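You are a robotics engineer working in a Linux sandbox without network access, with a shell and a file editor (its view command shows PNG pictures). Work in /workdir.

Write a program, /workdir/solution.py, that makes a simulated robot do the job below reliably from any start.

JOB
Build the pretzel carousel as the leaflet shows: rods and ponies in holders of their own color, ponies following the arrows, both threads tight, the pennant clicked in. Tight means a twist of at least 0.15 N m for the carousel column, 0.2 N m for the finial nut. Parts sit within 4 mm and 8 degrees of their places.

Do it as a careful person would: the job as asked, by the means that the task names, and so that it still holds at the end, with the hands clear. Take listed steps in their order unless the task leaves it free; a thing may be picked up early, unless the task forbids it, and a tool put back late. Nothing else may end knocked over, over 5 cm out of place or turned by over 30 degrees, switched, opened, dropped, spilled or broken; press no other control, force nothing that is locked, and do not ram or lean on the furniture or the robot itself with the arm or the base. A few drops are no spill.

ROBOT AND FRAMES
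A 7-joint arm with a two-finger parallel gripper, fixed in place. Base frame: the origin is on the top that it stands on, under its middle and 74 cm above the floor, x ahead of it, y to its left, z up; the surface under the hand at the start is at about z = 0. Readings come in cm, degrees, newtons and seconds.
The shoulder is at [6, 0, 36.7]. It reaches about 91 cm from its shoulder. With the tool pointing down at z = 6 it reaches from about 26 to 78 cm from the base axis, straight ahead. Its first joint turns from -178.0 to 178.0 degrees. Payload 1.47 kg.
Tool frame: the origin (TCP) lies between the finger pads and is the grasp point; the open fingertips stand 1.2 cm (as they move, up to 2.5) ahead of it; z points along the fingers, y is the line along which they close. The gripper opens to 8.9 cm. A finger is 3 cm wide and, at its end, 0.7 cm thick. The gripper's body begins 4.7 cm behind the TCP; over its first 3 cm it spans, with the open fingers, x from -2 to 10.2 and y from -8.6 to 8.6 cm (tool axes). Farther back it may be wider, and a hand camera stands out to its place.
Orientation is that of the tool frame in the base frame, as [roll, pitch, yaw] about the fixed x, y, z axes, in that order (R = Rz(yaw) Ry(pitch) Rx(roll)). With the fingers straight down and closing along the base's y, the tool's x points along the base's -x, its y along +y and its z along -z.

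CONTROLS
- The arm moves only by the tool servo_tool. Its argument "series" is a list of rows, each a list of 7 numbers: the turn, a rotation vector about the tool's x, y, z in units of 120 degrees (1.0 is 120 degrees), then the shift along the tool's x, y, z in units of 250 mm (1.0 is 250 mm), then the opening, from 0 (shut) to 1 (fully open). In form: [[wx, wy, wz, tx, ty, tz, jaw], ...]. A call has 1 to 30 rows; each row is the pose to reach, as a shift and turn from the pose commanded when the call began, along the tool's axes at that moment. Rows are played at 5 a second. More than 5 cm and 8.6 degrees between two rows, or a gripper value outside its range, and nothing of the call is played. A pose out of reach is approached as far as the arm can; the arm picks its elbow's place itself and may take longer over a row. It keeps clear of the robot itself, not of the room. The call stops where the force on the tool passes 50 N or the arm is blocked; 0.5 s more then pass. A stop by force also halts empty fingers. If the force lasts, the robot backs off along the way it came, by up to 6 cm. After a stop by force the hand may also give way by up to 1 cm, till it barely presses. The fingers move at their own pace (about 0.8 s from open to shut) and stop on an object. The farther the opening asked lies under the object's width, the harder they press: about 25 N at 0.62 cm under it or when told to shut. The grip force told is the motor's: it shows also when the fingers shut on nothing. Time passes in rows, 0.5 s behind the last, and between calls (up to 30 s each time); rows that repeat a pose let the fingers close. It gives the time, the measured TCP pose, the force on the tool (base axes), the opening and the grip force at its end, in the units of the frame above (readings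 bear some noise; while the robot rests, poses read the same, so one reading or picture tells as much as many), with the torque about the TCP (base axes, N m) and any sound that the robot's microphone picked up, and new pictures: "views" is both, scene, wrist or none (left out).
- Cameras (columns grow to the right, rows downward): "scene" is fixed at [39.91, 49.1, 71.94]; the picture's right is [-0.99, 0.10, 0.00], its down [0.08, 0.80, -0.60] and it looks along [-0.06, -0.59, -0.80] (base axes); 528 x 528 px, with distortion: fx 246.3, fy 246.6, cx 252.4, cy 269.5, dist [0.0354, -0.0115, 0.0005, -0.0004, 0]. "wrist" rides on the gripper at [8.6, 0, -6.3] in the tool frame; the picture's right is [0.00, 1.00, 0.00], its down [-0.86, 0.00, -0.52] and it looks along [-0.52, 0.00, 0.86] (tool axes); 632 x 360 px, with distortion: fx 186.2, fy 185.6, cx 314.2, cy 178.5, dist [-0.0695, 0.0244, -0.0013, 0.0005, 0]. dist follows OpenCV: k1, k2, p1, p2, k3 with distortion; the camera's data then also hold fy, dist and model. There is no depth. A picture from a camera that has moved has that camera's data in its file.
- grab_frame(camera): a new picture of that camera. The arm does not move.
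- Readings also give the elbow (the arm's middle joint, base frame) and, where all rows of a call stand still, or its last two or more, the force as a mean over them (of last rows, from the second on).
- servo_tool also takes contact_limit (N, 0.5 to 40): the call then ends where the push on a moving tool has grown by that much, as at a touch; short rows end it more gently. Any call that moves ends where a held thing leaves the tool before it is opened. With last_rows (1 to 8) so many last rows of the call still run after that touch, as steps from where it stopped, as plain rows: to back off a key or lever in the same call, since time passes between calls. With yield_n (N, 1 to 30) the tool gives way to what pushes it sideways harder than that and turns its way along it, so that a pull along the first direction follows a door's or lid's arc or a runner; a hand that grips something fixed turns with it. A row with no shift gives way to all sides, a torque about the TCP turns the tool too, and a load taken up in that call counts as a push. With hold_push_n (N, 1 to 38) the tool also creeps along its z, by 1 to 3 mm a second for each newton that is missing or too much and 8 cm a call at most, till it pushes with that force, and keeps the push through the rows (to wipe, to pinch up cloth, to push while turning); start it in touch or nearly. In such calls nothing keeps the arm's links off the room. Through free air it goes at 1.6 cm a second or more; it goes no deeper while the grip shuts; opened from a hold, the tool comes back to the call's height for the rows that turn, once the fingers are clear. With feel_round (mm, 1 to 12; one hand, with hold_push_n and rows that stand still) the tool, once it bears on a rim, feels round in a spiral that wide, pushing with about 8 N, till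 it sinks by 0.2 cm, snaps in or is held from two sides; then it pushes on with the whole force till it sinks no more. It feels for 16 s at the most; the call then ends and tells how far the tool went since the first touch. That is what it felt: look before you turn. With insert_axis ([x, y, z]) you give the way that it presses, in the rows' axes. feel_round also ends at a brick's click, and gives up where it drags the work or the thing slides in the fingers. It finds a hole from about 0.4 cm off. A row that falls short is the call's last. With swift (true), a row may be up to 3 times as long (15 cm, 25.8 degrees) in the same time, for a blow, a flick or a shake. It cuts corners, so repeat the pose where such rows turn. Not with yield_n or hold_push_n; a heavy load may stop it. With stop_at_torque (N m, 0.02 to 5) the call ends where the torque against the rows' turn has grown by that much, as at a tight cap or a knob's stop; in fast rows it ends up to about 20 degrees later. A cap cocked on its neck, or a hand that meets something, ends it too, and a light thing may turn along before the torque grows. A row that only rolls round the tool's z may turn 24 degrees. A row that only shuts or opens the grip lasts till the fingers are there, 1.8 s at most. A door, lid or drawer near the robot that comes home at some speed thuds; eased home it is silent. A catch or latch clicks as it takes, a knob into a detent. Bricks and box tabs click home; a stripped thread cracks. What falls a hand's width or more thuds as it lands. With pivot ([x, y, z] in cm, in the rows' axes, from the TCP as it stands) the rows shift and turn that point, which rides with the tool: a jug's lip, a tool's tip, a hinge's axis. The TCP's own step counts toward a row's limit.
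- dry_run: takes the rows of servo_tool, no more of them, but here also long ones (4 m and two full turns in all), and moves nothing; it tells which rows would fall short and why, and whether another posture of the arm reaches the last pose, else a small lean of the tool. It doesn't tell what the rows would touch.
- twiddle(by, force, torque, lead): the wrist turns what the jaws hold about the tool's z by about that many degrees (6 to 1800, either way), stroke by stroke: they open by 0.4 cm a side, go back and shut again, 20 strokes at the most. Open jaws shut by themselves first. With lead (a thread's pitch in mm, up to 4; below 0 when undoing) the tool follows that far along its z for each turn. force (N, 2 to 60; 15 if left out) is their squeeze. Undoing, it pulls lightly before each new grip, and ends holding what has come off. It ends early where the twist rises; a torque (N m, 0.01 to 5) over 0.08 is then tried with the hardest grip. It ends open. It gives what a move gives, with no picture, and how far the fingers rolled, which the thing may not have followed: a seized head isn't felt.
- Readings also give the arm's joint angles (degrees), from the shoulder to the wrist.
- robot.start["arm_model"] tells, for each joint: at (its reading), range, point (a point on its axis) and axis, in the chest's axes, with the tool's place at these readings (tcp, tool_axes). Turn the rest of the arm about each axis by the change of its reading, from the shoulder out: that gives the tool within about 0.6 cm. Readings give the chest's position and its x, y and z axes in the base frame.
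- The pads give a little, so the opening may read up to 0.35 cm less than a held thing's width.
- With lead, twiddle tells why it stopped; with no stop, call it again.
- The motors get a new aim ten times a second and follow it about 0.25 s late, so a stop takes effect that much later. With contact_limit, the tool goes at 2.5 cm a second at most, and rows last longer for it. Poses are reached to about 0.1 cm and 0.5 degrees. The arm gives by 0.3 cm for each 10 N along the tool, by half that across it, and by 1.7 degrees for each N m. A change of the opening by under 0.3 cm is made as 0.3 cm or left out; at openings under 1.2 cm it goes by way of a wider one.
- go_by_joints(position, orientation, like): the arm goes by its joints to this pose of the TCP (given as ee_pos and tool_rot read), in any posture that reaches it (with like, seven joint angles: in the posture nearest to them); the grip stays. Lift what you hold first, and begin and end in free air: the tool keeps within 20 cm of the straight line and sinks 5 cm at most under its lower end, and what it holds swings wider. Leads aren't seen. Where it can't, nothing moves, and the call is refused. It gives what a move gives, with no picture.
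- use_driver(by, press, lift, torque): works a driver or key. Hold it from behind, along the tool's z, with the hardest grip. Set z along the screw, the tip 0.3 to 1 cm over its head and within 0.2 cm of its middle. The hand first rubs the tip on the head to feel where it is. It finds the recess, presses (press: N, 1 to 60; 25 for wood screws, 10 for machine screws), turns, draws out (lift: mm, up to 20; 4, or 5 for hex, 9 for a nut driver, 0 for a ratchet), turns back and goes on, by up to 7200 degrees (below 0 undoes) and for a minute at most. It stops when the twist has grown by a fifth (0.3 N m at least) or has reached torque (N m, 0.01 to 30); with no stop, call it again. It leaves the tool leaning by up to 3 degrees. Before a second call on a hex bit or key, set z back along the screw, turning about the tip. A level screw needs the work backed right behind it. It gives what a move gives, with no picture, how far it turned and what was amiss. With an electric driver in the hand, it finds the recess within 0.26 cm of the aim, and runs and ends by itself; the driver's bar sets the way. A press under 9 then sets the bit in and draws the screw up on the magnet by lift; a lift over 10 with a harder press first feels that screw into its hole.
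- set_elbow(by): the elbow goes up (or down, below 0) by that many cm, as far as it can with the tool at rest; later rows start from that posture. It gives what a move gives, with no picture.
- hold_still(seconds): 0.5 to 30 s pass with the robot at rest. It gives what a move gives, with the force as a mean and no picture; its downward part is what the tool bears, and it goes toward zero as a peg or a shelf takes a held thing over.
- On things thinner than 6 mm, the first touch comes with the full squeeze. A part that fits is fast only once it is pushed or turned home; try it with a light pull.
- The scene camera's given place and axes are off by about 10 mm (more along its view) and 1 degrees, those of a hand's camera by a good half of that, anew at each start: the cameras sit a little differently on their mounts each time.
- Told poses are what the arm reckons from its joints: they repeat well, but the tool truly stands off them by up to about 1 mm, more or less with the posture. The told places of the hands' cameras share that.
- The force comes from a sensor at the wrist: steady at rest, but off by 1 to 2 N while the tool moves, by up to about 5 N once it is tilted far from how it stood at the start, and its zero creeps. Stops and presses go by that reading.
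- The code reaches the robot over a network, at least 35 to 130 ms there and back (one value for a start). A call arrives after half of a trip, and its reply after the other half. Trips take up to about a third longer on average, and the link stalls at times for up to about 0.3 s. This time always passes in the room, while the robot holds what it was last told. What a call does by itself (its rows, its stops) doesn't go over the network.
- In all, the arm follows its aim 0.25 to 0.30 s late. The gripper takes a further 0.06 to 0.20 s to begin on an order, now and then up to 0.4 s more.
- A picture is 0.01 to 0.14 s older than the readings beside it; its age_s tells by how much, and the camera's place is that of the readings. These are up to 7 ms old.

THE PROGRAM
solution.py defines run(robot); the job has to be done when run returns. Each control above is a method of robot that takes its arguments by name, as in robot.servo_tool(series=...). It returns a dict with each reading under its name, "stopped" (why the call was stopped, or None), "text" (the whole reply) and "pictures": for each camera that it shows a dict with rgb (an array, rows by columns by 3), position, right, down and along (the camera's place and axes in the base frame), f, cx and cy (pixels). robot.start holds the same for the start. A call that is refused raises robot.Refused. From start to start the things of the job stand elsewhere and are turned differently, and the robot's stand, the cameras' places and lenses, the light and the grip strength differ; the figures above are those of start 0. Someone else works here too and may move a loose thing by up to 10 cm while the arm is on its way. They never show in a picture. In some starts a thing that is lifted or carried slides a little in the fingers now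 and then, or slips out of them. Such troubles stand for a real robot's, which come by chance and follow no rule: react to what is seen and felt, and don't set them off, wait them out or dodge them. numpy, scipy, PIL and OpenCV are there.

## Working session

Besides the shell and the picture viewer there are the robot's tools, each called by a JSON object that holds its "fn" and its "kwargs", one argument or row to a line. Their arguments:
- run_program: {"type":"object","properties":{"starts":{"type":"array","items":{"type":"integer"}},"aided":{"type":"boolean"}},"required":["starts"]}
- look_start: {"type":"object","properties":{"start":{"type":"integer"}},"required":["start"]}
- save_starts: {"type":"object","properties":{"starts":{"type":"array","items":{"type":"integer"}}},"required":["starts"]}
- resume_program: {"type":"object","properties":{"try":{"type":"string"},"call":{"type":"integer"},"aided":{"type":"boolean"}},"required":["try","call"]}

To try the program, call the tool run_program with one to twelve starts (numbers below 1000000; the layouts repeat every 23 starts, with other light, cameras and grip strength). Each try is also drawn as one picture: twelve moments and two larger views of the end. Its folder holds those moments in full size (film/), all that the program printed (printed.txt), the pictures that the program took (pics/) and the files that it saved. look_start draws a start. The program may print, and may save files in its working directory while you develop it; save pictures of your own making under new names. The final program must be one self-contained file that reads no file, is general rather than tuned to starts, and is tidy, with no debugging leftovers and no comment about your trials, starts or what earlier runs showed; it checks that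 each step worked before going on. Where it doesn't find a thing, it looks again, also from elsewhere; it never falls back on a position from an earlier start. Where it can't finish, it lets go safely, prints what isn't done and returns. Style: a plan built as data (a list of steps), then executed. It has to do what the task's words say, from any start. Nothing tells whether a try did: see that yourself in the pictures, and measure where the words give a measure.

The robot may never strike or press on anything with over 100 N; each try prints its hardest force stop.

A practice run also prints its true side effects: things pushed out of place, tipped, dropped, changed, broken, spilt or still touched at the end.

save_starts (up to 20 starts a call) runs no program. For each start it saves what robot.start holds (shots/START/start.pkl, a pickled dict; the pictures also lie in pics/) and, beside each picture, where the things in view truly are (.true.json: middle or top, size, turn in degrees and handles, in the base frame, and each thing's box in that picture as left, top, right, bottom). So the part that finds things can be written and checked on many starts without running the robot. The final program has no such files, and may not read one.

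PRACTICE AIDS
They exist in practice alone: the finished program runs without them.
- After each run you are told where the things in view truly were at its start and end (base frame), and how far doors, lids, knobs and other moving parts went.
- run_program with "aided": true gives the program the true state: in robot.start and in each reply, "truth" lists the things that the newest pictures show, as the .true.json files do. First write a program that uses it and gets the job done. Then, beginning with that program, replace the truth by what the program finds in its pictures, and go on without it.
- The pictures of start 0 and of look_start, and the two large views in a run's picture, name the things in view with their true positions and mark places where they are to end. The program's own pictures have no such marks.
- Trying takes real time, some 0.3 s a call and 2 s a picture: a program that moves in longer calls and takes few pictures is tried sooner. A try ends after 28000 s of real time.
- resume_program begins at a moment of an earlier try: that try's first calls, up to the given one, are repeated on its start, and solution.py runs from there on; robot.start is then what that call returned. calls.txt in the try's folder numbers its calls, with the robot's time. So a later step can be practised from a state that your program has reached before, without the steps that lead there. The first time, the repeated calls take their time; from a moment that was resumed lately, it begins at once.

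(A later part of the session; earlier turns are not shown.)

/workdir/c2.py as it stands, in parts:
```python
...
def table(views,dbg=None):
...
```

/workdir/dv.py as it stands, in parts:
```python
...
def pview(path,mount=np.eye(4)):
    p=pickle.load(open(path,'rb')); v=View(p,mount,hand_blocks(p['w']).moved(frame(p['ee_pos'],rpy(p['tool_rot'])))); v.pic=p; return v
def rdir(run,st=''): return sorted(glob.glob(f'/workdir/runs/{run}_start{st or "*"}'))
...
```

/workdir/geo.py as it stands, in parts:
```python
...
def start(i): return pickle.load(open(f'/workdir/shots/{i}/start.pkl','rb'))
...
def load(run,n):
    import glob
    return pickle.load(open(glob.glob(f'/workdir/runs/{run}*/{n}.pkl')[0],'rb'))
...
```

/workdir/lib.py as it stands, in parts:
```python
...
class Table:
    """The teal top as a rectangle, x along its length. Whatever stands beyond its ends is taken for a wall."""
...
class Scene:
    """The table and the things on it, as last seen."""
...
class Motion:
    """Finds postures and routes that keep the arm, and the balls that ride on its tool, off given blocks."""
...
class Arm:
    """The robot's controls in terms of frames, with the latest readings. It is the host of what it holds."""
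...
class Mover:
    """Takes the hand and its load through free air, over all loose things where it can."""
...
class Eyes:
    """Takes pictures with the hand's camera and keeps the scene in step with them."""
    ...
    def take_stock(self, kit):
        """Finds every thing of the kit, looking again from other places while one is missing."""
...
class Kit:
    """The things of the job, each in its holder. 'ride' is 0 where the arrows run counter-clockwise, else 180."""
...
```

{"fn": "run_program", "kwargs": {
  "starts": [0,1,2,3,4,5,6,7,8,9,10,11],
  "aided": true
}}

```text
start 0: the program did not end by itself; ended at 20 s after 14 calls; force stops 0; side effects: none; picture: runs/025_start0/film.png
truly, at the start (base frame, cm): carousel base middle [22.5, -6.1, 2.1], turned 90.0 degrees; rod guide middle [32.3, 11.3, 1.0], turned -90.0 degrees; pink pretzel rod middle [18.5, -21.2, 7.4], turned 89.0 degrees; white pretzel rod middle [29.9, -21.4, 7.4], turned 89.0 degrees; pink pretzel rod middle [22.3, -21.3, 7.4], turned 89.0 degrees; white pretzel rod middle [33.7, -21.5, 7.4], turned 89.0 degrees; pink pretzel rod middle [26.1, -21.3, 7.4], turned 89.0 degrees; white pretzel rod middle [37.5, -21.5, 7.4], turned 89.0 degrees; blue pony middle [18.1, -31.3, 4.0], turned -118.0 degrees; yellow pony middle [23.4, -34.1, 4.0], turned -118.0 degrees; purple pony middle [28.7, -36.9, 4.0], turned -118.0 degrees; blue pony middle [14.0, -38.9, 4.0], turned -118.0 degrees; yellow pony middle [19.3, -41.7, 4.0], turned -118.0 degrees; purple pony middle [24.6, -44.5, 4.0], turned -118.0 degrees; striped canopy middle [48.8, 32.1, 2.9], turned 166.0 degrees; carousel column middle [13.6, 35.5, 1.1], turned -161.0 degrees
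truly, at the end (base frame, cm): carousel base middle [22.5, -6.1, 2.1], turned 90.0 degrees; rod guide middle [32.3, 11.3, 1.0], turned -90.0 degrees; pink pretzel rod middle [18.5, -21.2, 7.4], turned 89.0 degrees; white pretzel rod middle [29.9, -21.4, 7.4], turned 89.0 degrees; pink pretzel rod middle [22.3, -21.3, 7.4], turned 89.0 degrees; white pretzel rod middle [33.7, -21.5, 7.4], turned 89.0 degrees; pink pretzel rod middle [26.1, -21.3, 7.4], turned 89.0 degrees; white pretzel rod middle [37.5, -21.5, 7.4], turned 89.0 degrees; blue pony middle [18.1, -31.3, 4.0], turned -118.0 degrees; yellow pony middle [23.4, -34.1, 4.0], turned -118.0 degrees; purple pony middle [28.7, -36.9, 4.0], turned -118.0 degrees; blue pony middle [14.0, -38.9, 4.0], turned -118.0 degrees; yellow pony middle [19.3, -41.7, 4.0], turned -118.0 degrees; purple pony middle [24.6, -44.5, 4.0], turned -118.0 degrees; striped canopy middle [48.8, 32.1, 2.9], turned 166.0 degrees; carousel column middle [13.6, 35.5, 1.1], turned -161.0 degrees

start 1: the program ran to its end; ended at 95 s after 29 calls; force stops 0; side effects: none; picture: runs/025_start1/film.png
truly, at the start (base frame, cm): carousel base middle [43.0, 6.9, 2.1], turned -141.0 degrees; rod guide middle [60.6, 15.7, 1.0], turned -141.0 degrees; pink pretzel rod middle [25.3, 1.3, 7.4], turned 40.0 degrees; white pretzel rod middle [32.6, -7.4, 7.4], turned 40.0 degrees; pink pretzel rod middle [27.7, -1.6, 7.4], turned 40.0 degrees; white pretzel rod middle [35.0, -10.4, 7.4], turned 40.0 degrees; pink pretzel rod middle [30.2, -4.5, 7.4], turned 40.0 degrees; white pretzel rod middle [37.4, -13.3, 7.4], turned 40.0 degrees; blue pony middle [26.7, -18.1, 4.0], turned -153.0 degrees; yellow pony middle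 [29.4, -23.5, 4.0], turned -153.0 degrees; purple pony middle [32.2, -28.8, 4.0], turned -153.0 degrees; blue pony middle [19.0, -22.0, 4.0], turned -153.0 degrees; yellow pony middle [21.8, -27.4, 4.0], turned -153.0 degrees; purple pony middle [24.5, -32.7, 4.0], turned -153.0 degrees; striped canopy middle [84.3, 20.9, 2.9], turned 115.0 degrees; carousel column middle [48.9, 32.4, 1.1], turned 15.0 degrees
truly, at the end (base frame, cm): carousel base middle [43.0, 6.9, 2.1], turned -141.0 degrees; rod guide middle [60.6, 15.7, 1.0], turned -141.0 degrees; pink pretzel rod middle [25.3, 1.3, 7.4], turned 40.0 degrees; white pretzel rod middle [32.6, -7.4, 7.4], turned 40.0 degrees; pink pretzel rod middle [27.7, -1.6, 7.4], turned 40.0 degrees; white pretzel rod middle [35.0, -10.4, 7.4], turned 40.0 degrees; pink pretzel rod middle [30.2, -4.5, 7.4], turned 40.0 degrees; white pretzel rod middle [37.4, -13.3, 7.4], turned 40.0 degrees; blue pony middle [19.0, -22.0, 4.0], turned -153.0 degrees; yellow pony middle [21.8, -27.4, 4.0], turned -153.0 degrees; purple pony middle [24.5, -32.7, 4.0], turned -153.0 degrees; striped canopy middle [84.3, 20.9, 2.9], turned 115.0 degrees; carousel column middle [48.9, 32.4, 1.1], turned 15.0 degrees; finial nut middle [53.1, 34.6, 1.4], turned 122.0 degrees; pennant middle [21.2, 3.4, 3.3], turned -140.0 degrees; rod holder middle [30.0, -4.4, 1.5], turned -140.0 degrees
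directions [0.28 0.61 0.46 0.89 0.73 0.41 0.9 ] 180 {160: np.float32(0.45), 170: np.float32(0.62), 180: np.float32(0.71), 190: np.float32(0.43), 200: np.float32(0.34), 210: np.float32(0.32)}

start 2: the program ran to its end; ended at 93 s after 28 calls; force stops 0; side effects: none; picture: runs/025_start2/film.png
truly, at the start (base frame, cm): carousel base middle [25.0, 28.5, 2.1], turned 0.0 degrees; rod guide middle [6.9, 35.1, 1.0], turned 116.0 degrees; pink pretzel rod middle [41.4, 18.6, 7.4], turned -176.0 degrees; white pretzel rod middle [40.5, 30.0, 7.4], turned -176.0 degrees; pink pretzel rod middle [41.1, 22.4, 7.4], turned -176.0 degrees; white pretzel rod middle [40.2, 33.8, 7.4], turned -176.0 degrees; pink pretzel rod middle [40.8, 26.2, 7.4], turned -176.0 degrees; white pretzel rod middle [39.9, 37.6, 7.4], turned -176.0 degrees; blue pony middle [50.9, 27.3, 4.0], turned -9.0 degrees; yellow pony middle [51.8, 33.2, 4.0], turned -9.0 degrees; purple pony middle [52.7, 39.1, 4.0], turned -9.0 degrees; blue pony middle [59.4, 26.0, 4.0], turned -9.0 degrees; yellow pony middle [60.3, 31.9, 4.0], turned -9.0 degrees; purple pony middle [61.2, 37.9, 4.0], turned -9.0 degrees; striped canopy middle [-19.2, 39.5, 2.9], turned -39.0 degrees; carousel column middle [18.4, 40.5, 1.1], turned -2.0 degrees
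truly, at the end (base frame, cm): carousel base middle [25.0, 28.5, 2.1], turned 0.0 degrees; rod guide middle [6.9, 35.1, 1.0], turned 116.0 degrees; pink pretzel rod middle [41.4, 18.6, 7.4], turned -176.0 degrees; white pretzel rod middle [40.5, 30.0, 7.4], turned -176.0 degrees; pink pretzel rod middle [41.1, 22.4, 7.4], turned -176.0 degrees; white pretzel rod middle [40.2, 33.8, 7.4], turned -176.0 degrees; pink pretzel rod middle [40.8, 26.2, 7.4], turned -176.0 degrees; white pretzel rod middle [39.9, 37.6, 7.4], turned -176.0 degrees; blue pony middle [50.9, 27.3, 4.0], turned -9.0 degrees; yellow pony middle [51.8, 33.2, 4.0], turned -9.0 degrees; purple pony middle [52.7, 39.1, 4.0], turned -9.0 degrees; blue pony middle [59.4, 26.0, 4.0], turned -9.0 degrees; yellow pony middle [60.3, 31.9, 4.0], turned -9.0 degrees; purple pony middle [61.2, 37.9, 4.0], turned -9.0 degrees; striped canopy middle [-19.2, 39.5, 2.9], turned -39.0 degrees; carousel column middle [18.4, 40.5, 1.1], turned -2.0 degrees
directions [0.3  0.79 0.72 0.8  0.86 0.39 0.58] 170 {160: np.float32(0.71), 170: np.float32(0.83), 180: np.float32(0.81), 190: np.float32(0.81), 200: np.float32(0.58), 210: np.float32(0.45)}

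start 3: the program ran to its end; ended at 85 s after 29 calls; force stops 0; side effects: none; picture: runs/025_start3/film.png
truly, at the start (base frame, cm): carousel base middle [18.7, -35.5, 2.1], turned 94.0 degrees; rod guide middle [17.3, -52.6, 1.0], turned 88.0 degrees; pink pretzel rod middle [34.5, -18.8, 7.4], turned -86.0 degrees; white pretzel rod middle [23.1, -19.7, 7.4], turned -86.0 degrees; pink pretzel rod middle [30.7, -19.1, 7.4], turned -86.0 degrees; white pretzel rod middle [19.3, -19.9, 7.4], turned -86.0 degrees; pink pretzel rod middle [26.9, -19.4, 7.4], turned -86.0 degrees; white pretzel rod middle [15.6, -20.2, 7.4], turned -86.0 degrees; blue pony middle [29.3, -1.7, 4.0], turned 99.0 degrees; yellow pony middle [23.4, -2.7, 4.0], turned 99.0 degrees; purple pony middle [17.5, -3.7, 4.0], turned 99.0 degrees; blue pony middle [27.9, 6.8, 4.0], turned 99.0 degrees; yellow pony middle [22.0, 5.8, 4.0], turned 99.0 degrees; purple pony middle [16.1, 4.8, 4.0], turned 99.0 degrees; striped canopy middle [29.1, -73.4, 2.9], turned -151.0 degrees; carousel column middle [33.7, -43.2, 1.1], turned -177.0 degrees
truly, at the end (base frame, cm): carousel base middle [18.7, -35.5, 2.1], turned 94.0 degrees; rod guide middle [17.3, -52.6, 1.0], turned 88.0 degrees; pink pretzel rod middle [34.5, -18.8, 7.4], turned -86.0 degrees; white pretzel rod middle [23.1, -19.7, 7.4], turned -86.0 degrees; pink pretzel rod middle [30.7, -19.1, 7.4], turned -86.0 degrees; white pretzel rod middle [19.3, -19.9, 7.4], turned -86.0 degrees; pink pretzel rod middle [26.9, -19.4, 7.4], turned -86.0 degrees; white pretzel rod middle [15.6, -20.2, 7.4], turned -86.0 degrees; blue pony middle [29.3, -1.7, 4.0], turned 99.0 degrees; yellow pony middle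 [23.4, -2.7, 4.0], turned 99.0 degrees; purple pony middle [17.5, -3.7, 4.0], turned 99.0 degrees; blue pony middle [27.9, 6.8, 4.0], turned 99.0 degrees; yellow pony middle [22.0, 5.8, 4.0], turned 99.0 degrees; purple pony middle [16.1, 4.8, 4.0], turned 99.0 degrees; striped canopy middle [29.1, -73.4, 2.9], turned -151.0 degrees; carousel column middle [33.7, -43.2, 1.1], turned -177.0 degrees
directions [0.21 0.82 0.42 0.62 0.77 0.25 0.47] 180 {170: np.float32(0.47), 180: np.float32(0.82), 190: np.float32(0.78), 200: np.float32(0.34)}

start 4: the program ran to its end; ended at 41 s after 28 calls; force stops 0; side effects: none; picture: runs/025_start4/film.png
truly, at the start (base frame, cm): carousel base middle [35.2, -26.1, 2.1], turned 180.0 degrees; rod guide middle [56.5, -33.5, 1.0], turned -167.0 degrees; pink pretzel rod middle [18.9, -21.5, 7.4], turned 4.0 degrees; white pretzel rod middle [19.7, -32.9, 7.4], turned 4.0 degrees; pink pretzel rod middle [19.1, -25.3, 7.4], turned 4.0 degrees; white pretzel rod middle [20.0, -36.7, 7.4], turned 4.0 degrees; pink pretzel rod middle [19.4, -29.1, 7.4], turned 4.0 degrees; white pretzel rod middle [20.2, -40.5, 7.4], turned 4.0 degrees; blue pony middle [9.3, -20.2, 4.0], turned 178.0 degrees; yellow pony middle [9.1, -26.2, 4.0], turned 178.0 degrees; purple pony middle [8.9, -32.2, 4.0], turned 178.0 degrees; blue pony middle [0.7, -20.0, 4.0], turned 178.0 degrees; yellow pony middle [0.5, -26.0, 4.0], turned 178.0 degrees; purple pony middle [0.3, -32.0, 4.0], turned 178.0 degrees; striped canopy middle [79.6, -41.2, 2.9], turned -129.0 degrees; carousel column middle [74.1, -20.9, 1.1], turned -106.0 degrees
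truly, at the end (base frame, cm): carousel base middle [35.2, -26.1, 2.1], turned 180.0 degrees; rod guide middle [56.5, -33.5, 1.0], turned -167.0 degrees; pink pretzel rod middle [18.9, -21.5, 7.4], turned 4.0 degrees; white pretzel rod middle [19.7, -32.9, 7.4], turned 4.0 degrees; pink pretzel rod middle [19.1, -25.3, 7.4], turned 4.0 degrees; white pretzel rod middle [20.0, -36.7, 7.4], turned 4.0 degrees; pink pretzel rod middle [19.4, -29.1, 7.4], turned 4.0 degrees; white pretzel rod middle [20.2, -40.5, 7.4], turned 4.0 degrees; blue pony middle [9.3, -20.2, 4.0], turned 178.0 degrees; yellow pony middle [9.1, -26.2, 4.0], turned 178.0 degrees; purple pony middle [8.9, -32.2, 4.0], turned 178.0 degrees; blue pony middle [0.7, -20.0, 4.0], turned 178.0 degrees; yellow pony middle [0.5, -26.0, 4.0], turned 178.0 degrees; purple pony middle [0.3, -32.0, 4.0], turned 178.0 degrees; striped canopy middle [79.6, -41.2, 2.9], turned -129.0 degrees; carousel column middle [74.1, -20.9, 1.1], turned -106.0 degrees
directions [0.28 0.58 0.44 0.78 0.68 0.53 0.79] 180 {170: np.float32(0.48), 180: np.float32(0.68), 190: np.float32(0.4)}

start 5: the program ran to its end; ended at 52 s after 28 calls; force stops 0; side effects: none; picture: runs/025_start5/film.png
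truly, at the start (base frame, cm): carousel base middle [31.0, 34.9, 2.1], turned -82.0 degrees; rod guide middle [31.9, 55.8, 1.0], turned -103.0 degrees; pink pretzel rod middle [21.3, 16.5, 7.4], turned 95.0 degrees; white pretzel rod middle [32.7, 17.5, 7.4], turned 95.0 degrees; pink pretzel rod middle [25.1, 16.8, 7.4], turned 95.0 degrees; white pretzel rod middle [36.5, 17.8, 7.4], turned 95.0 degrees; pink pretzel rod middle [28.9, 17.2, 7.4], turned 95.0 degrees; white pretzel rod middle [40.3, 18.1, 7.4], turned 95.0 degrees; blue pony middle [25.3, 4.6, 4.0], turned -101.0 degrees; yellow pony middle [31.2, 3.5, 4.0], turned -101.0 degrees; purple pony middle [37.1, 2.3, 4.0], turned -101.0 degrees; blue pony middle [23.7, -3.8, 4.0], turned -101.0 degrees; yellow pony middle [29.6, -5.0, 4.0], turned -101.0 degrees; purple pony middle [35.4, -6.1, 4.0], turned -101.0 degrees; striped canopy middle [35.6, 76.8, 2.9], turned -144.0 degrees; carousel column middle [13.1, 37.9, 1.1], turned 40.0 degrees
truly, at the end (base frame, cm): carousel base middle [31.0, 34.9, 2.1], turned -82.0 degrees; rod guide middle [31.9, 55.8, 1.0], turned -103.0 degrees; pink pretzel rod middle [21.3, 16.5, 7.4], turned 95.0 degrees; white pretzel rod middle [32.7, 17.5, 7.4], turned 95.0 degrees; pink pretzel rod middle [25.1, 16.8, 7.4], turned 95.0 degrees; white pretzel rod middle [36.5, 17.8, 7.4], turned 95.0 degrees; pink pretzel rod middle [28.9, 17.2, 7.4], turned 95.0 degrees; white pretzel rod middle [40.3, 18.1, 7.4], turned 95.0 degrees; blue pony middle [25.3, 4.6, 4.0], turned -101.0 degrees; yellow pony middle [31.2, 3.5, 4.0], turned -101.0 degrees; purple pony middle [37.1, 2.3, 4.0], turned -101.0 degrees; blue pony middle [23.7, -3.8, 4.0], turned -101.0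 degrees; yellow pony middle [29.6, -5.0, 4.0], turned -101.0 degrees; purple pony middle [35.4, -6.1, 4.0], turned -101.0 degrees; striped canopy middle [35.6, 76.8, 2.9], turned -144.0 degrees; carousel column middle [13.1, 37.9, 1.1], turned 40.0 degrees
directions [0.24 0.51 0.49 0.77 0.62 0.5  0.84] 180 {160: np.float32(0.37), 170: np.float32(0.44), 180: np.float32(0.82), 190: np.float32(0.48), 200: np.float32(0.35), 210: np.float32(0.31)}

start 6: the program did not end by itself; ended at 17 s after 15 calls; force stops 0; side effects: none; picture: runs/025_start6/film.png
truly, at the start (base frame, cm): carousel base middle [26.4, -17.1, 2.1], turned 179.0 degrees; rod guide middle [32.5, 6.6, 1.0], turned -67.0 degrees; pink pretzel rod middle [23.5, -34.7, 7.4], turned 90.0 degrees; white pretzel rod middle [34.9, -34.6, 7.4], turned 90.0 degrees; pink pretzel rod middle [27.3, -34.7, 7.4], turned 90.0 degrees; white pretzel rod middle [38.7, -34.6, 7.4], turned 90.0 degrees; pink pretzel rod middle [31.1, -34.6, 7.4], turned 90.0 degrees; white pretzel rod middle [42.5, -34.6, 7.4], turned 90.0 degrees; blue pony middle [26.3, -42.8, 4.0], turned -97.0 degrees; yellow pony middle [32.2, -43.5, 4.0], turned -97.0 degrees; purple pony middle [38.2, -44.3, 4.0], turned -97.0 degrees; blue pony middle [25.2, -51.3, 4.0], turned -97.0 degrees; yellow pony middle [31.1, -52.1, 4.0], turned -97.0 degrees; purple pony middle [37.1, -52.8, 4.0], turned -97.0 degrees; striped canopy middle [38.9, 27.8, 2.9], turned 102.0 degrees; carousel column middle [8.4, -22.1, 1.1], turned 97.0 degrees
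truly, at the end (base frame, cm): carousel base middle [26.4, -17.1, 2.1], turned 179.0 degrees; rod guide middle [32.5, 6.6, 1.0], turned -67.0 degrees; pink pretzel rod middle [23.5, -34.7, 7.4], turned 90.0 degrees; white pretzel rod middle [34.9, -34.6, 7.4], turned 90.0 degrees; pink pretzel rod middle [27.3, -34.7, 7.4], turned 90.0 degrees; white pretzel rod middle [38.7, -34.6, 7.4], turned 90.0 degrees; pink pretzel rod middle [31.1, -34.6, 7.4], turned 90.0 degrees; white pretzel rod middle [42.5, -34.6, 7.4], turned 90.0 degrees; blue pony middle [26.3, -42.8, 4.0], turned -97.0 degrees; yellow pony middle [32.2, -43.5, 4.0], turned -97.0 degrees; purple pony middle [38.2, -44.3, 4.0], turned -97.0 degrees; blue pony middle [25.2, -51.3, 4.0], turned -97.0 degrees; yellow pony middle [31.1, -52.1, 4.0], turned -97.0 degrees; purple pony middle [37.1, -52.8, 4.0], turned -97.0 degrees; striped canopy middle [38.9, 27.8, 2.9], turned 102.0 degrees; carousel column middle [8.4, -22.1, 1.1], turned 97.0 degrees

start 7: the program ran to its end; ended at 67 s after 27 calls; force stops 0; side effects: none; picture: runs/025_start7/film.png
truly, at the start (base frame, cm): carousel base middle [16.8, -34.4, 2.1], turned 7.0 degrees; rod guide middle [42.3, -56.3, 1.0], turned -80.0 degrees; pink pretzel rod middle [28.9, -18.4, 7.4], turned -92.0 degrees; white pretzel rod middle [17.5, -18.0, 7.4], turned -92.0 degrees; pink pretzel rod middle [25.1, -18.2, 7.4], turned -92.0 degrees; white pretzel rod middle [13.7, -17.9, 7.4], turned -92.0 degrees; pink pretzel rod middle [21.3, -18.1, 7.4], turned -92.0 degrees; white pretzel rod middle [9.9, -17.8, 7.4], turned -92.0 degrees; blue pony middle [30.9, -5.8, 4.0], turned 63.0 degrees; yellow pony middle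 [25.6, -3.1, 4.0], turned 63.0 degrees; purple pony middle [20.2, -0.4, 4.0], turned 63.0 degrees; blue pony middle [34.8, 1.9, 4.0], turned 63.0 degrees; yellow pony middle [29.4, 4.6, 4.0], turned 63.0 degrees; purple pony middle [24.1, 7.3, 4.0], turned 63.0 degrees; striped canopy middle [2.6, -74.1, 2.9], turned 168.0 degrees; carousel column middle [41.6, -33.3, 1.1], turned -7.0 degrees
truly, at the end (base frame, cm): carousel base middle [16.8, -34.4, 2.1], turned 7.0 degrees; rod guide middle [42.3, -56.3, 1.0], turned -80.0 degrees; pink pretzel rod middle [28.9, -18.4, 7.4], turned -92.0 degrees; white pretzel rod middle [17.5, -18.0, 7.4], turned -92.0 degrees; pink pretzel rod middle [25.1, -18.2, 7.4], turned -92.0 degrees; white pretzel rod middle [13.7, -17.9, 7.4], turned -92.0 degrees; pink pretzel rod middle [21.3, -18.1, 7.4], turned -92.0 degrees; white pretzel rod middle [9.9, -17.8, 7.4], turned -92.0 degrees; blue pony middle [30.9, -5.8, 4.0], turned 63.0 degrees; yellow pony middle [25.6, -3.1, 4.0], turned 63.0 degrees; purple pony middle [20.2, -0.4, 4.0], turned 63.0 degrees; blue pony middle [34.8, 1.9, 4.0], turned 63.0 degrees; yellow pony middle [29.4, 4.6, 4.0], turned 63.0 degrees; purple pony middle [24.1, 7.3, 4.0], turned 63.0 degrees; striped canopy middle [2.6, -74.1, 2.9], turned 168.0 degrees; carousel column middle [41.6, -33.3, 1.1], turned -7.0 degrees
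directions [0.18 0.78 0.57 0.65 0.81 0.48 0.72] 180 {160: np.float32(0.43), 170: np.float32(0.7), 180: np.float32(0.73), 190: np.float32(0.58)}

start 8: the program ran to its end; ended at 82 s after 27 calls; force stops 0; side effects: none; picture: runs/025_start8/film.png
truly, at the start (base frame, cm): carousel base middle [40.6, 23.7, 2.1], turned 2.0 degrees; rod guide middle [20.6, 27.4, 1.0], turned -7.0 degrees; pink pretzel rod middle [58.8, 12.0, 7.4], turned -178.0 degrees; white pretzel rod middle [58.3, 23.4, 7.4], turned -178.0 degrees; pink pretzel rod middle [58.6, 15.8, 7.4], turned -178.0 degrees; white pretzel rod middle [58.2, 27.2, 7.4], turned -178.0 degrees; pink pretzel rod middle [58.5, 19.6, 7.4], turned -178.0 degrees; white pretzel rod middle [58.1, 31.0, 7.4], turned -178.0 degrees; blue pony middle [69.5, 20.4, 4.0], turned 12.0 degrees; yellow pony middle [68.3, 26.3, 4.0], turned 12.0 degrees; purple pony middle [67.1, 32.1, 4.0], turned 12.0 degrees; blue pony middle [77.9, 22.1, 4.0], turned 12.0 degrees; yellow pony middle [76.7, 28.0, 4.0], turned 12.0 degrees; purple pony middle [75.5, 33.9, 4.0], turned 12.0 degrees; striped canopy middle [-3.0, 30.9, 2.9], turned 59.0 degrees; carousel column middle [35.8, 4.2, 1.1], turned -31.0 degrees
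truly, at the end (base frame, cm): carousel base middle [40.6, 23.7, 2.1], turned 2.0 degrees; rod guide middle [20.6, 27.4, 1.0], turned -7.0 degrees; pink pretzel rod middle [58.8, 12.0, 7.4], turned -178.0 degrees; white pretzel rod middle [58.3, 23.4, 7.4], turned -178.0 degrees; pink pretzel rod middle [58.6, 15.8, 7.4], turned -178.0 degrees; white pretzel rod middle [58.2, 27.2, 7.4], turned -178.0 degrees; pink pretzel rod middle [58.5, 19.6, 7.4], turned -178.0 degrees; white pretzel rod middle [58.1, 31.0, 7.4], turned -178.0 degrees; blue pony middle [69.5, 20.4, 4.0], turned 12.0 degrees; yellow pony middle [68.3, 26.3, 4.0], turned 12.0 degrees; purple pony middle [67.1, 32.1, 4.0], turned 12.0 degrees; blue pony middle [77.9, 22.1, 4.0], turned 12.0 degrees; yellow pony middle [76.7, 28.0, 4.0], turned 12.0 degrees; purple pony middle [75.5, 33.9, 4.0], turned 12.0 degrees; striped canopy middle [-3.0, 30.9, 2.9], turned 59.0 degrees; carousel column middle [35.8, 4.2, 1.1], turned -31.0 degrees
directions [ 0.34 -0.95 -0.47 -0.88 -0.87 -0.67 -0.91] 180 {120: np.float32(0.33), 130: np.float32(0.3), 160: np.float32(0.43), 170: np.float32(0.62), 180: np.float32(0.81), 190: np.float32(0.64), 200: np.float32(0.42)}

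start 9: the program ran to its end; ended at 35 s after 27 calls; force stops 0; side effects: none; picture: runs/025_start9/film.png
truly, at the start (base frame, cm): carousel base middle [34.1, -28.9, 2.1], turned -172.0 degrees; rod guide middle [53.3, -36.8, 1.0], turned 161.0 degrees; pink pretzel rod middle [17.8, -19.0, 7.4], turned 5.0 degrees; white pretzel rod middle [18.7, -30.4, 7.4], turned 5.0 degrees; pink pretzel rod middle [18.1, -22.8, 7.4], turned 5.0 degrees; white pretzel rod middle [19.0, -34.2, 7.4], turned 5.0 degrees; pink pretzel rod middle [18.4, -26.6, 7.4], turned 5.0 degrees; white pretzel rod middle [19.3, -38.0, 7.4], turned 5.0 degrees; blue pony middle [9.6, -37.4, 4.0], turned -179.0 degrees; yellow pony middle [9.7, -43.4, 4.0], turned -179.0 degrees; purple pony middle [9.8, -49.4, 4.0], turned -179.0 degrees; blue pony middle [1.0, -37.6, 4.0], turned -179.0 degrees; yellow pony middle [1.1, -43.6, 4.0], turned -179.0 degrees; purple pony middle [1.2, -49.6, 4.0], turned -179.0 degrees; striped canopy middle [74.8, -31.8, 2.9], turned 129.0 degrees; carousel column middle [33.4, -16.8, 1.1], turned -23.0 degrees
truly, at the end (base frame, cm): carousel base middle [34.1, -28.9, 2.1], turned -172.0 degrees; rod guide middle [53.3, -36.8, 1.0], turned 161.0 degrees; pink pretzel rod middle [17.8, -19.0, 7.4], turned 5.0 degrees; white pretzel rod middle [18.7, -30.4, 7.4], turned 5.0 degrees; pink pretzel rod middle [18.1, -22.8, 7.4], turned 5.0 degrees; white pretzel rod middle [19.0, -34.2, 7.4], turned 5.0 degrees; pink pretzel rod middle [18.4, -26.6, 7.4], turned 5.0 degrees; white pretzel rod middle [19.3, -38.0, 7.4], turned 5.0 degrees; blue pony middle [9.6, -37.4, 4.0], turned -179.0 degrees; yellow pony middle [9.7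, -43.4, 4.0], turned -179.0 degrees; purple pony middle [9.8, -49.4, 4.0], turned -179.0 degrees; blue pony middle [1.0, -37.6, 4.0], turned -179.0 degrees; yellow pony middle [1.1, -43.6, 4.0], turned -179.0 degrees; purple pony middle [1.2, -49.6, 4.0], turned -179.0 degrees; striped canopy middle [74.8, -31.8, 2.9], turned 129.0 degrees; carousel column middle [33.4, -16.8, 1.1], turned -23.0 degrees
directions [0.26 0.86 0.42 0.78 0.84 0.35 0.68] 190 {160: np.float32(0.43), 170: np.float32(0.55), 180: np.float32(0.67), 190: np.float32(0.85), 200: np.float32(0.38), 210: np.float32(0.33)}

start 10: the program did not end by itself; ended at 13 s after 13 calls; force stops 0; side effects: none; picture: runs/025_start10/film.png
truly, at the start (base frame, cm): carousel base middle [40.6, 25.6, 2.1], turned 102.0 degrees; rod guide middle [20.7, 25.9, 1.0], turned 85.0 degrees; pink pretzel rod middle [57.7, 11.5, 7.4], turned -175.0 degrees; white pretzel rod middle [56.7, 22.9, 7.4], turned -175.0 degrees; pink pretzel rod middle [57.3, 15.3, 7.4], turned -175.0 degrees; white pretzel rod middle [56.4, 26.6, 7.4], turned -175.0 degrees; pink pretzel rod middle [57.0, 19.1, 7.4], turned -175.0 degrees; white pretzel rod middle [56.0, 30.4, 7.4], turned -175.0 degrees; blue pony middle [69.7, 17.2, 4.0], turned 14.0 degrees; yellow pony middle [68.2, 23.1, 4.0], turned 14.0 degrees; purple pony middle [66.7, 28.9, 4.0], turned 14.0 degrees; blue pony middle [78.1, 19.4, 4.0], turned 14.0 degrees; yellow pony middle [76.6, 25.2, 4.0], turned 14.0 degrees; purple pony middle [75.1, 31.0, 4.0], turned 14.0 degrees; striped canopy middle [1.9, 35.7, 2.9], turned -87.0 degrees; carousel column middle [32.5, 8.3, 1.1], turned 84.0 degrees
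truly, at the end (base frame, cm): carousel base middle [40.6, 25.6, 2.1], turned 102.0 degrees; rod guide middle [20.7, 25.9, 1.0], turned 85.0 degrees; pink pretzel rod middle [57.7, 11.5, 7.4], turned -175.0 degrees; white pretzel rod middle [56.7, 22.9, 7.4], turned -175.0 degrees; pink pretzel rod middle [57.3, 15.3, 7.4], turned -175.0 degrees; white pretzel rod middle [56.4, 26.6, 7.4], turned -175.0 degrees; pink pretzel rod middle [57.0, 19.1, 7.4], turned -175.0 degrees; white pretzel rod middle [56.0, 30.4, 7.4], turned -175.0 degrees; blue pony middle [69.7, 17.2, 4.0], turned 14.0 degrees; yellow pony middle [68.2, 23.1, 4.0], turned 14.0 degrees; purple pony middle [66.7, 28.9, 4.0], turned 14.0 degrees; blue pony middle [78.1, 19.4, 4.0], turned 14.0 degrees; yellow pony middle [76.6, 25.2, 4.0], turned 14.0 degrees; purple pony middle [75.1, 31.0, 4.0], turned 14.0 degrees; striped canopy middle [1.9, 35.7, 2.9], turned -87.0 degrees; carousel column middle [32.5, 8.3, 1.1], turned 84.0 degrees

start 11: the program did not end by itself; ended at 12 s after 13 calls; force stops 0; side effects: none; picture: runs/025_start11/film.png
truly, at the start (base frame, cm): carousel base middle [40.7, -6.8, 2.1], turned 36.0 degrees; rod guide middle [55.1, 6.8, 1.0], turned -149.0 degrees; pink pretzel rod middle [21.1, -9.7, 7.4], turned 40.0 degrees; white pretzel rod middle [28.4, -18.5, 7.4], turned 40.0 degrees; pink pretzel rod middle [23.5, -12.6, 7.4], turned 40.0 degrees; white pretzel rod middle [30.8, -21.4, 7.4], turned 40.0 degrees; pink pretzel rod middle [26.0, -15.6, 7.4], turned 40.0 degrees; white pretzel rod middle [33.3, -24.3, 7.4], turned 40.0 degrees; blue pony middle [5.4, -20.0, 4.0], turned -100.0 degrees; yellow pony middle [11.3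, -21.0, 4.0], turned -100.0 degrees; purple pony middle [17.2, -22.0, 4.0], turned -100.0 degrees; blue pony middle [4.0, -28.4, 4.0], turned -100.0 degrees; yellow pony middle [9.9, -29.5, 4.0], turned -100.0 degrees; purple pony middle [15.8, -30.5, 4.0], turned -100.0 degrees; striped canopy middle [73.1, 22.0, 2.9], turned 5.0 degrees; carousel column middle [50.5, 28.3, 1.1], turned -100.0 degrees
truly, at the end (base frame, cm): carousel base middle [40.7, -6.8, 2.1], turned 36.0 degrees; rod guide middle [55.1, 6.8, 1.0], turned -149.0 degrees; pink pretzel rod middle [21.1, -9.7, 7.4], turned 40.0 degrees; white pretzel rod middle [28.4, -18.5, 7.4], turned 40.0 degrees; pink pretzel rod middle [23.5, -12.6, 7.4], turned 40.0 degrees; white pretzel rod middle [30.8, -21.4, 7.4], turned 40.0 degrees; pink pretzel rod middle [26.0, -15.6, 7.4], turned 40.0 degrees; white pretzel rod middle [33.3, -24.3, 7.4], turned 40.0 degrees; blue pony middle [5.4, -20.0, 4.0], turned -100.0 degrees; yellow pony middle [11.3, -21.0, 4.0], turned -100.0 degrees; purple pony middle [17.2, -22.0, 4.0], turned -100.0 degrees; blue pony middle [4.0, -28.4, 4.0], turned -100.0 degrees; yellow pony middle [9.9, -29.5, 4.0], turned -100.0 degrees; purple pony middle [15.8, -30.5, 4.0], turned -100.0 degrees; striped canopy middle [73.1, 22.0, 2.9], turned 5.0 degrees; carousel column middle [50.5, 28.3, 1.1], turned -100.0 degrees
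```

```bash
cd /workdir; for s in 0 6 10 11; do echo == $s; tail -5 runs/025_start$s/printed.txt | cut -c1-250; tail -2 runs/025_start$s/log.txt | cut -c1-250; done; ls src
```

```text
== 0
13 go_by  dq 1 t 18.5 [44.52, -36.71, 36.18] [-179.8, -30.9, -140.0] F [-0.5, -0.1, -1.0] T [-0.01, 0.0, 0.02] w 8.87 q [-30, 17, -1, 92, -29, 82, 116]
14 pic p005
== 6
14 go_by  dq 10 t 17.2 [42.58, -42.51, 36.12] [180.0, -30.9, -100.2] F [0.0, 0.3, 0.2] T [-0.03, -0.03, -0.02] w 8.88 q [-31, 5, -10, 112, -33, 51, 78]
15 pic p005
== 10
12 go_by  dq 0 t 12.8 [10.19, 28.06, 36.19] [-180.0, -30.8, 179.9] F [-0.4, -0.2, -0.2] T [0.02, -0.04, -0.04] w 8.88 q [59, -28, 0, 140, 26, 86, -126]
13 pic p005
== 11
12 go_by  dq 1 t 12.2 [68.95, 15.68, 36.17] [-180.0, -30.8, -60.0] F [-0.8, -1.7, 1.0] T [0.3, -0.07, 0.11] w 8.88 q [25, 32, -1, 73, -31, 74, 92]
13 pic p005
0_head.py
a_kin.py
b_solids.py
c_view.py
d_body.py
e_table.py
f_shapes.py
g_fit.py
h_search.py
i_motion.py
j_arm.py
k_mover.py
l_eyes.py
p_kit.py
```

```bash
cd /workdir && ls -la runs/025_start0 | head -20; cat > t_stock.py <<'EOF'
import sys; sys.path.insert(0,'/workdir')
from dv import *
import resource
for s in sys.argv[2:]:
    d=rdir(sys.argv[1],s)[0]; V=[pview(f) for f in sorted(glob.glob(d+'/p0*.pkl'))[:6]]
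    st=pickle.load(open(d+'/start.pkl','rb'))
    class R: start=st
    scene=Scene(Table(V)); eyes=Eyes(Mover(Arm(R),Motion(st),scene)); kit=Kit()
    eyes.arm.slide=lambda *a:0; eyes.survey=lambda *a:V
    f=eyes.find; out=[]
    def g(t,*a,**k):
        r=f(t,*a,**k); out.append('%s %.2f'%(t.name[:6],r)); return r
    eyes.find=g
    t0=time.time(); v=eyes.take_stock(kit); print(s,'%.1fs'%(time.time()-t0),len(v),resource.getrusage(resource.RUSAGE_SELF).ru_maxrss//1024,'MB',out,scene.table.half)
EOF
python t_stock.py 025 0; python t_stock.py 025 10; python t_stock.py 025 1; free -m; cat /sys/fs/cgroup/memory.max /sys/fs/cgroup/memory.events 2>/dev/null
```

```text
total 6452
drwxr-xr-x  4 agent agent    4096 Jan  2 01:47 .
drwxr-xr-x 41 agent agent    4096 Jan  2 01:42 ..
-rw-r--r--  1 agent agent     291 Jan  1  1970 calls.txt
drwxr-xr-x  2 agent agent    4096 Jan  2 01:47 film
-rw-r--r--  1 agent agent  919486 Jan  1  1970 film.png
-rw-r--r--  1 agent agent    1272 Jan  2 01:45 log.txt
-rw-r--r--  1 agent agent  685439 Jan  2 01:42 p000.pkl
-rw-r--r--  1 agent agent  685439 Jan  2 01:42 p001.pkl
-rw-r--r--  1 agent agent  685439 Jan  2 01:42 p002.pkl
-rw-r--r--  1 agent agent  685439 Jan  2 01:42 p003.pkl
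-rw-r--r--  1 agent agent  685439 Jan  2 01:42 p004.pkl
-rw-r--r--  1 agent agent  685439 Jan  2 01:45 p005.pkl
drwxr-xr-x  2 agent agent    4096 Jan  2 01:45 pics
-rw-r--r--  1 agent agent       0 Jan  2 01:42 printed.txt
-rw-r--r--  1 agent agent     563 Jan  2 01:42 solution.py
-rw-r--r--  1 agent agent 1523901 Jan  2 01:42 start.pkl
0 5.9s 6 637 MB ['base 0.73', 'leafle 0.89', 'canopy 0.80', 'rod ra 0.70', 'pony t 0.82', 'rod gu 0.95', 'peg bl 0.76', 'column 0.89', 'finial 0.81'] [61.5 41. ]
10 5.7s 6 619 MB ['base 0.85', 'leafle 0.92', 'canopy 0.70', 'rod ra 0.74', 'pony t 0.80', 'rod gu 0.88', 'peg bl 0.85', 'column 0.96', 'finial 0.94'] [59.5 40. ]
1 5.6s 6 634 MB ['base 0.70', 'leafle 0.80', 'canopy 0.73', 'rod ra 0.77', 'pony t 0.92', 'rod gu 0.92', 'peg bl 0.91', 'column 0.86', 'finial 0.77'] [60.9  40.89]
               total        used        free      shared  buff/cache   available
Mem:            3984         337        3560          13         306        3647
Swap:              0           0           0
```

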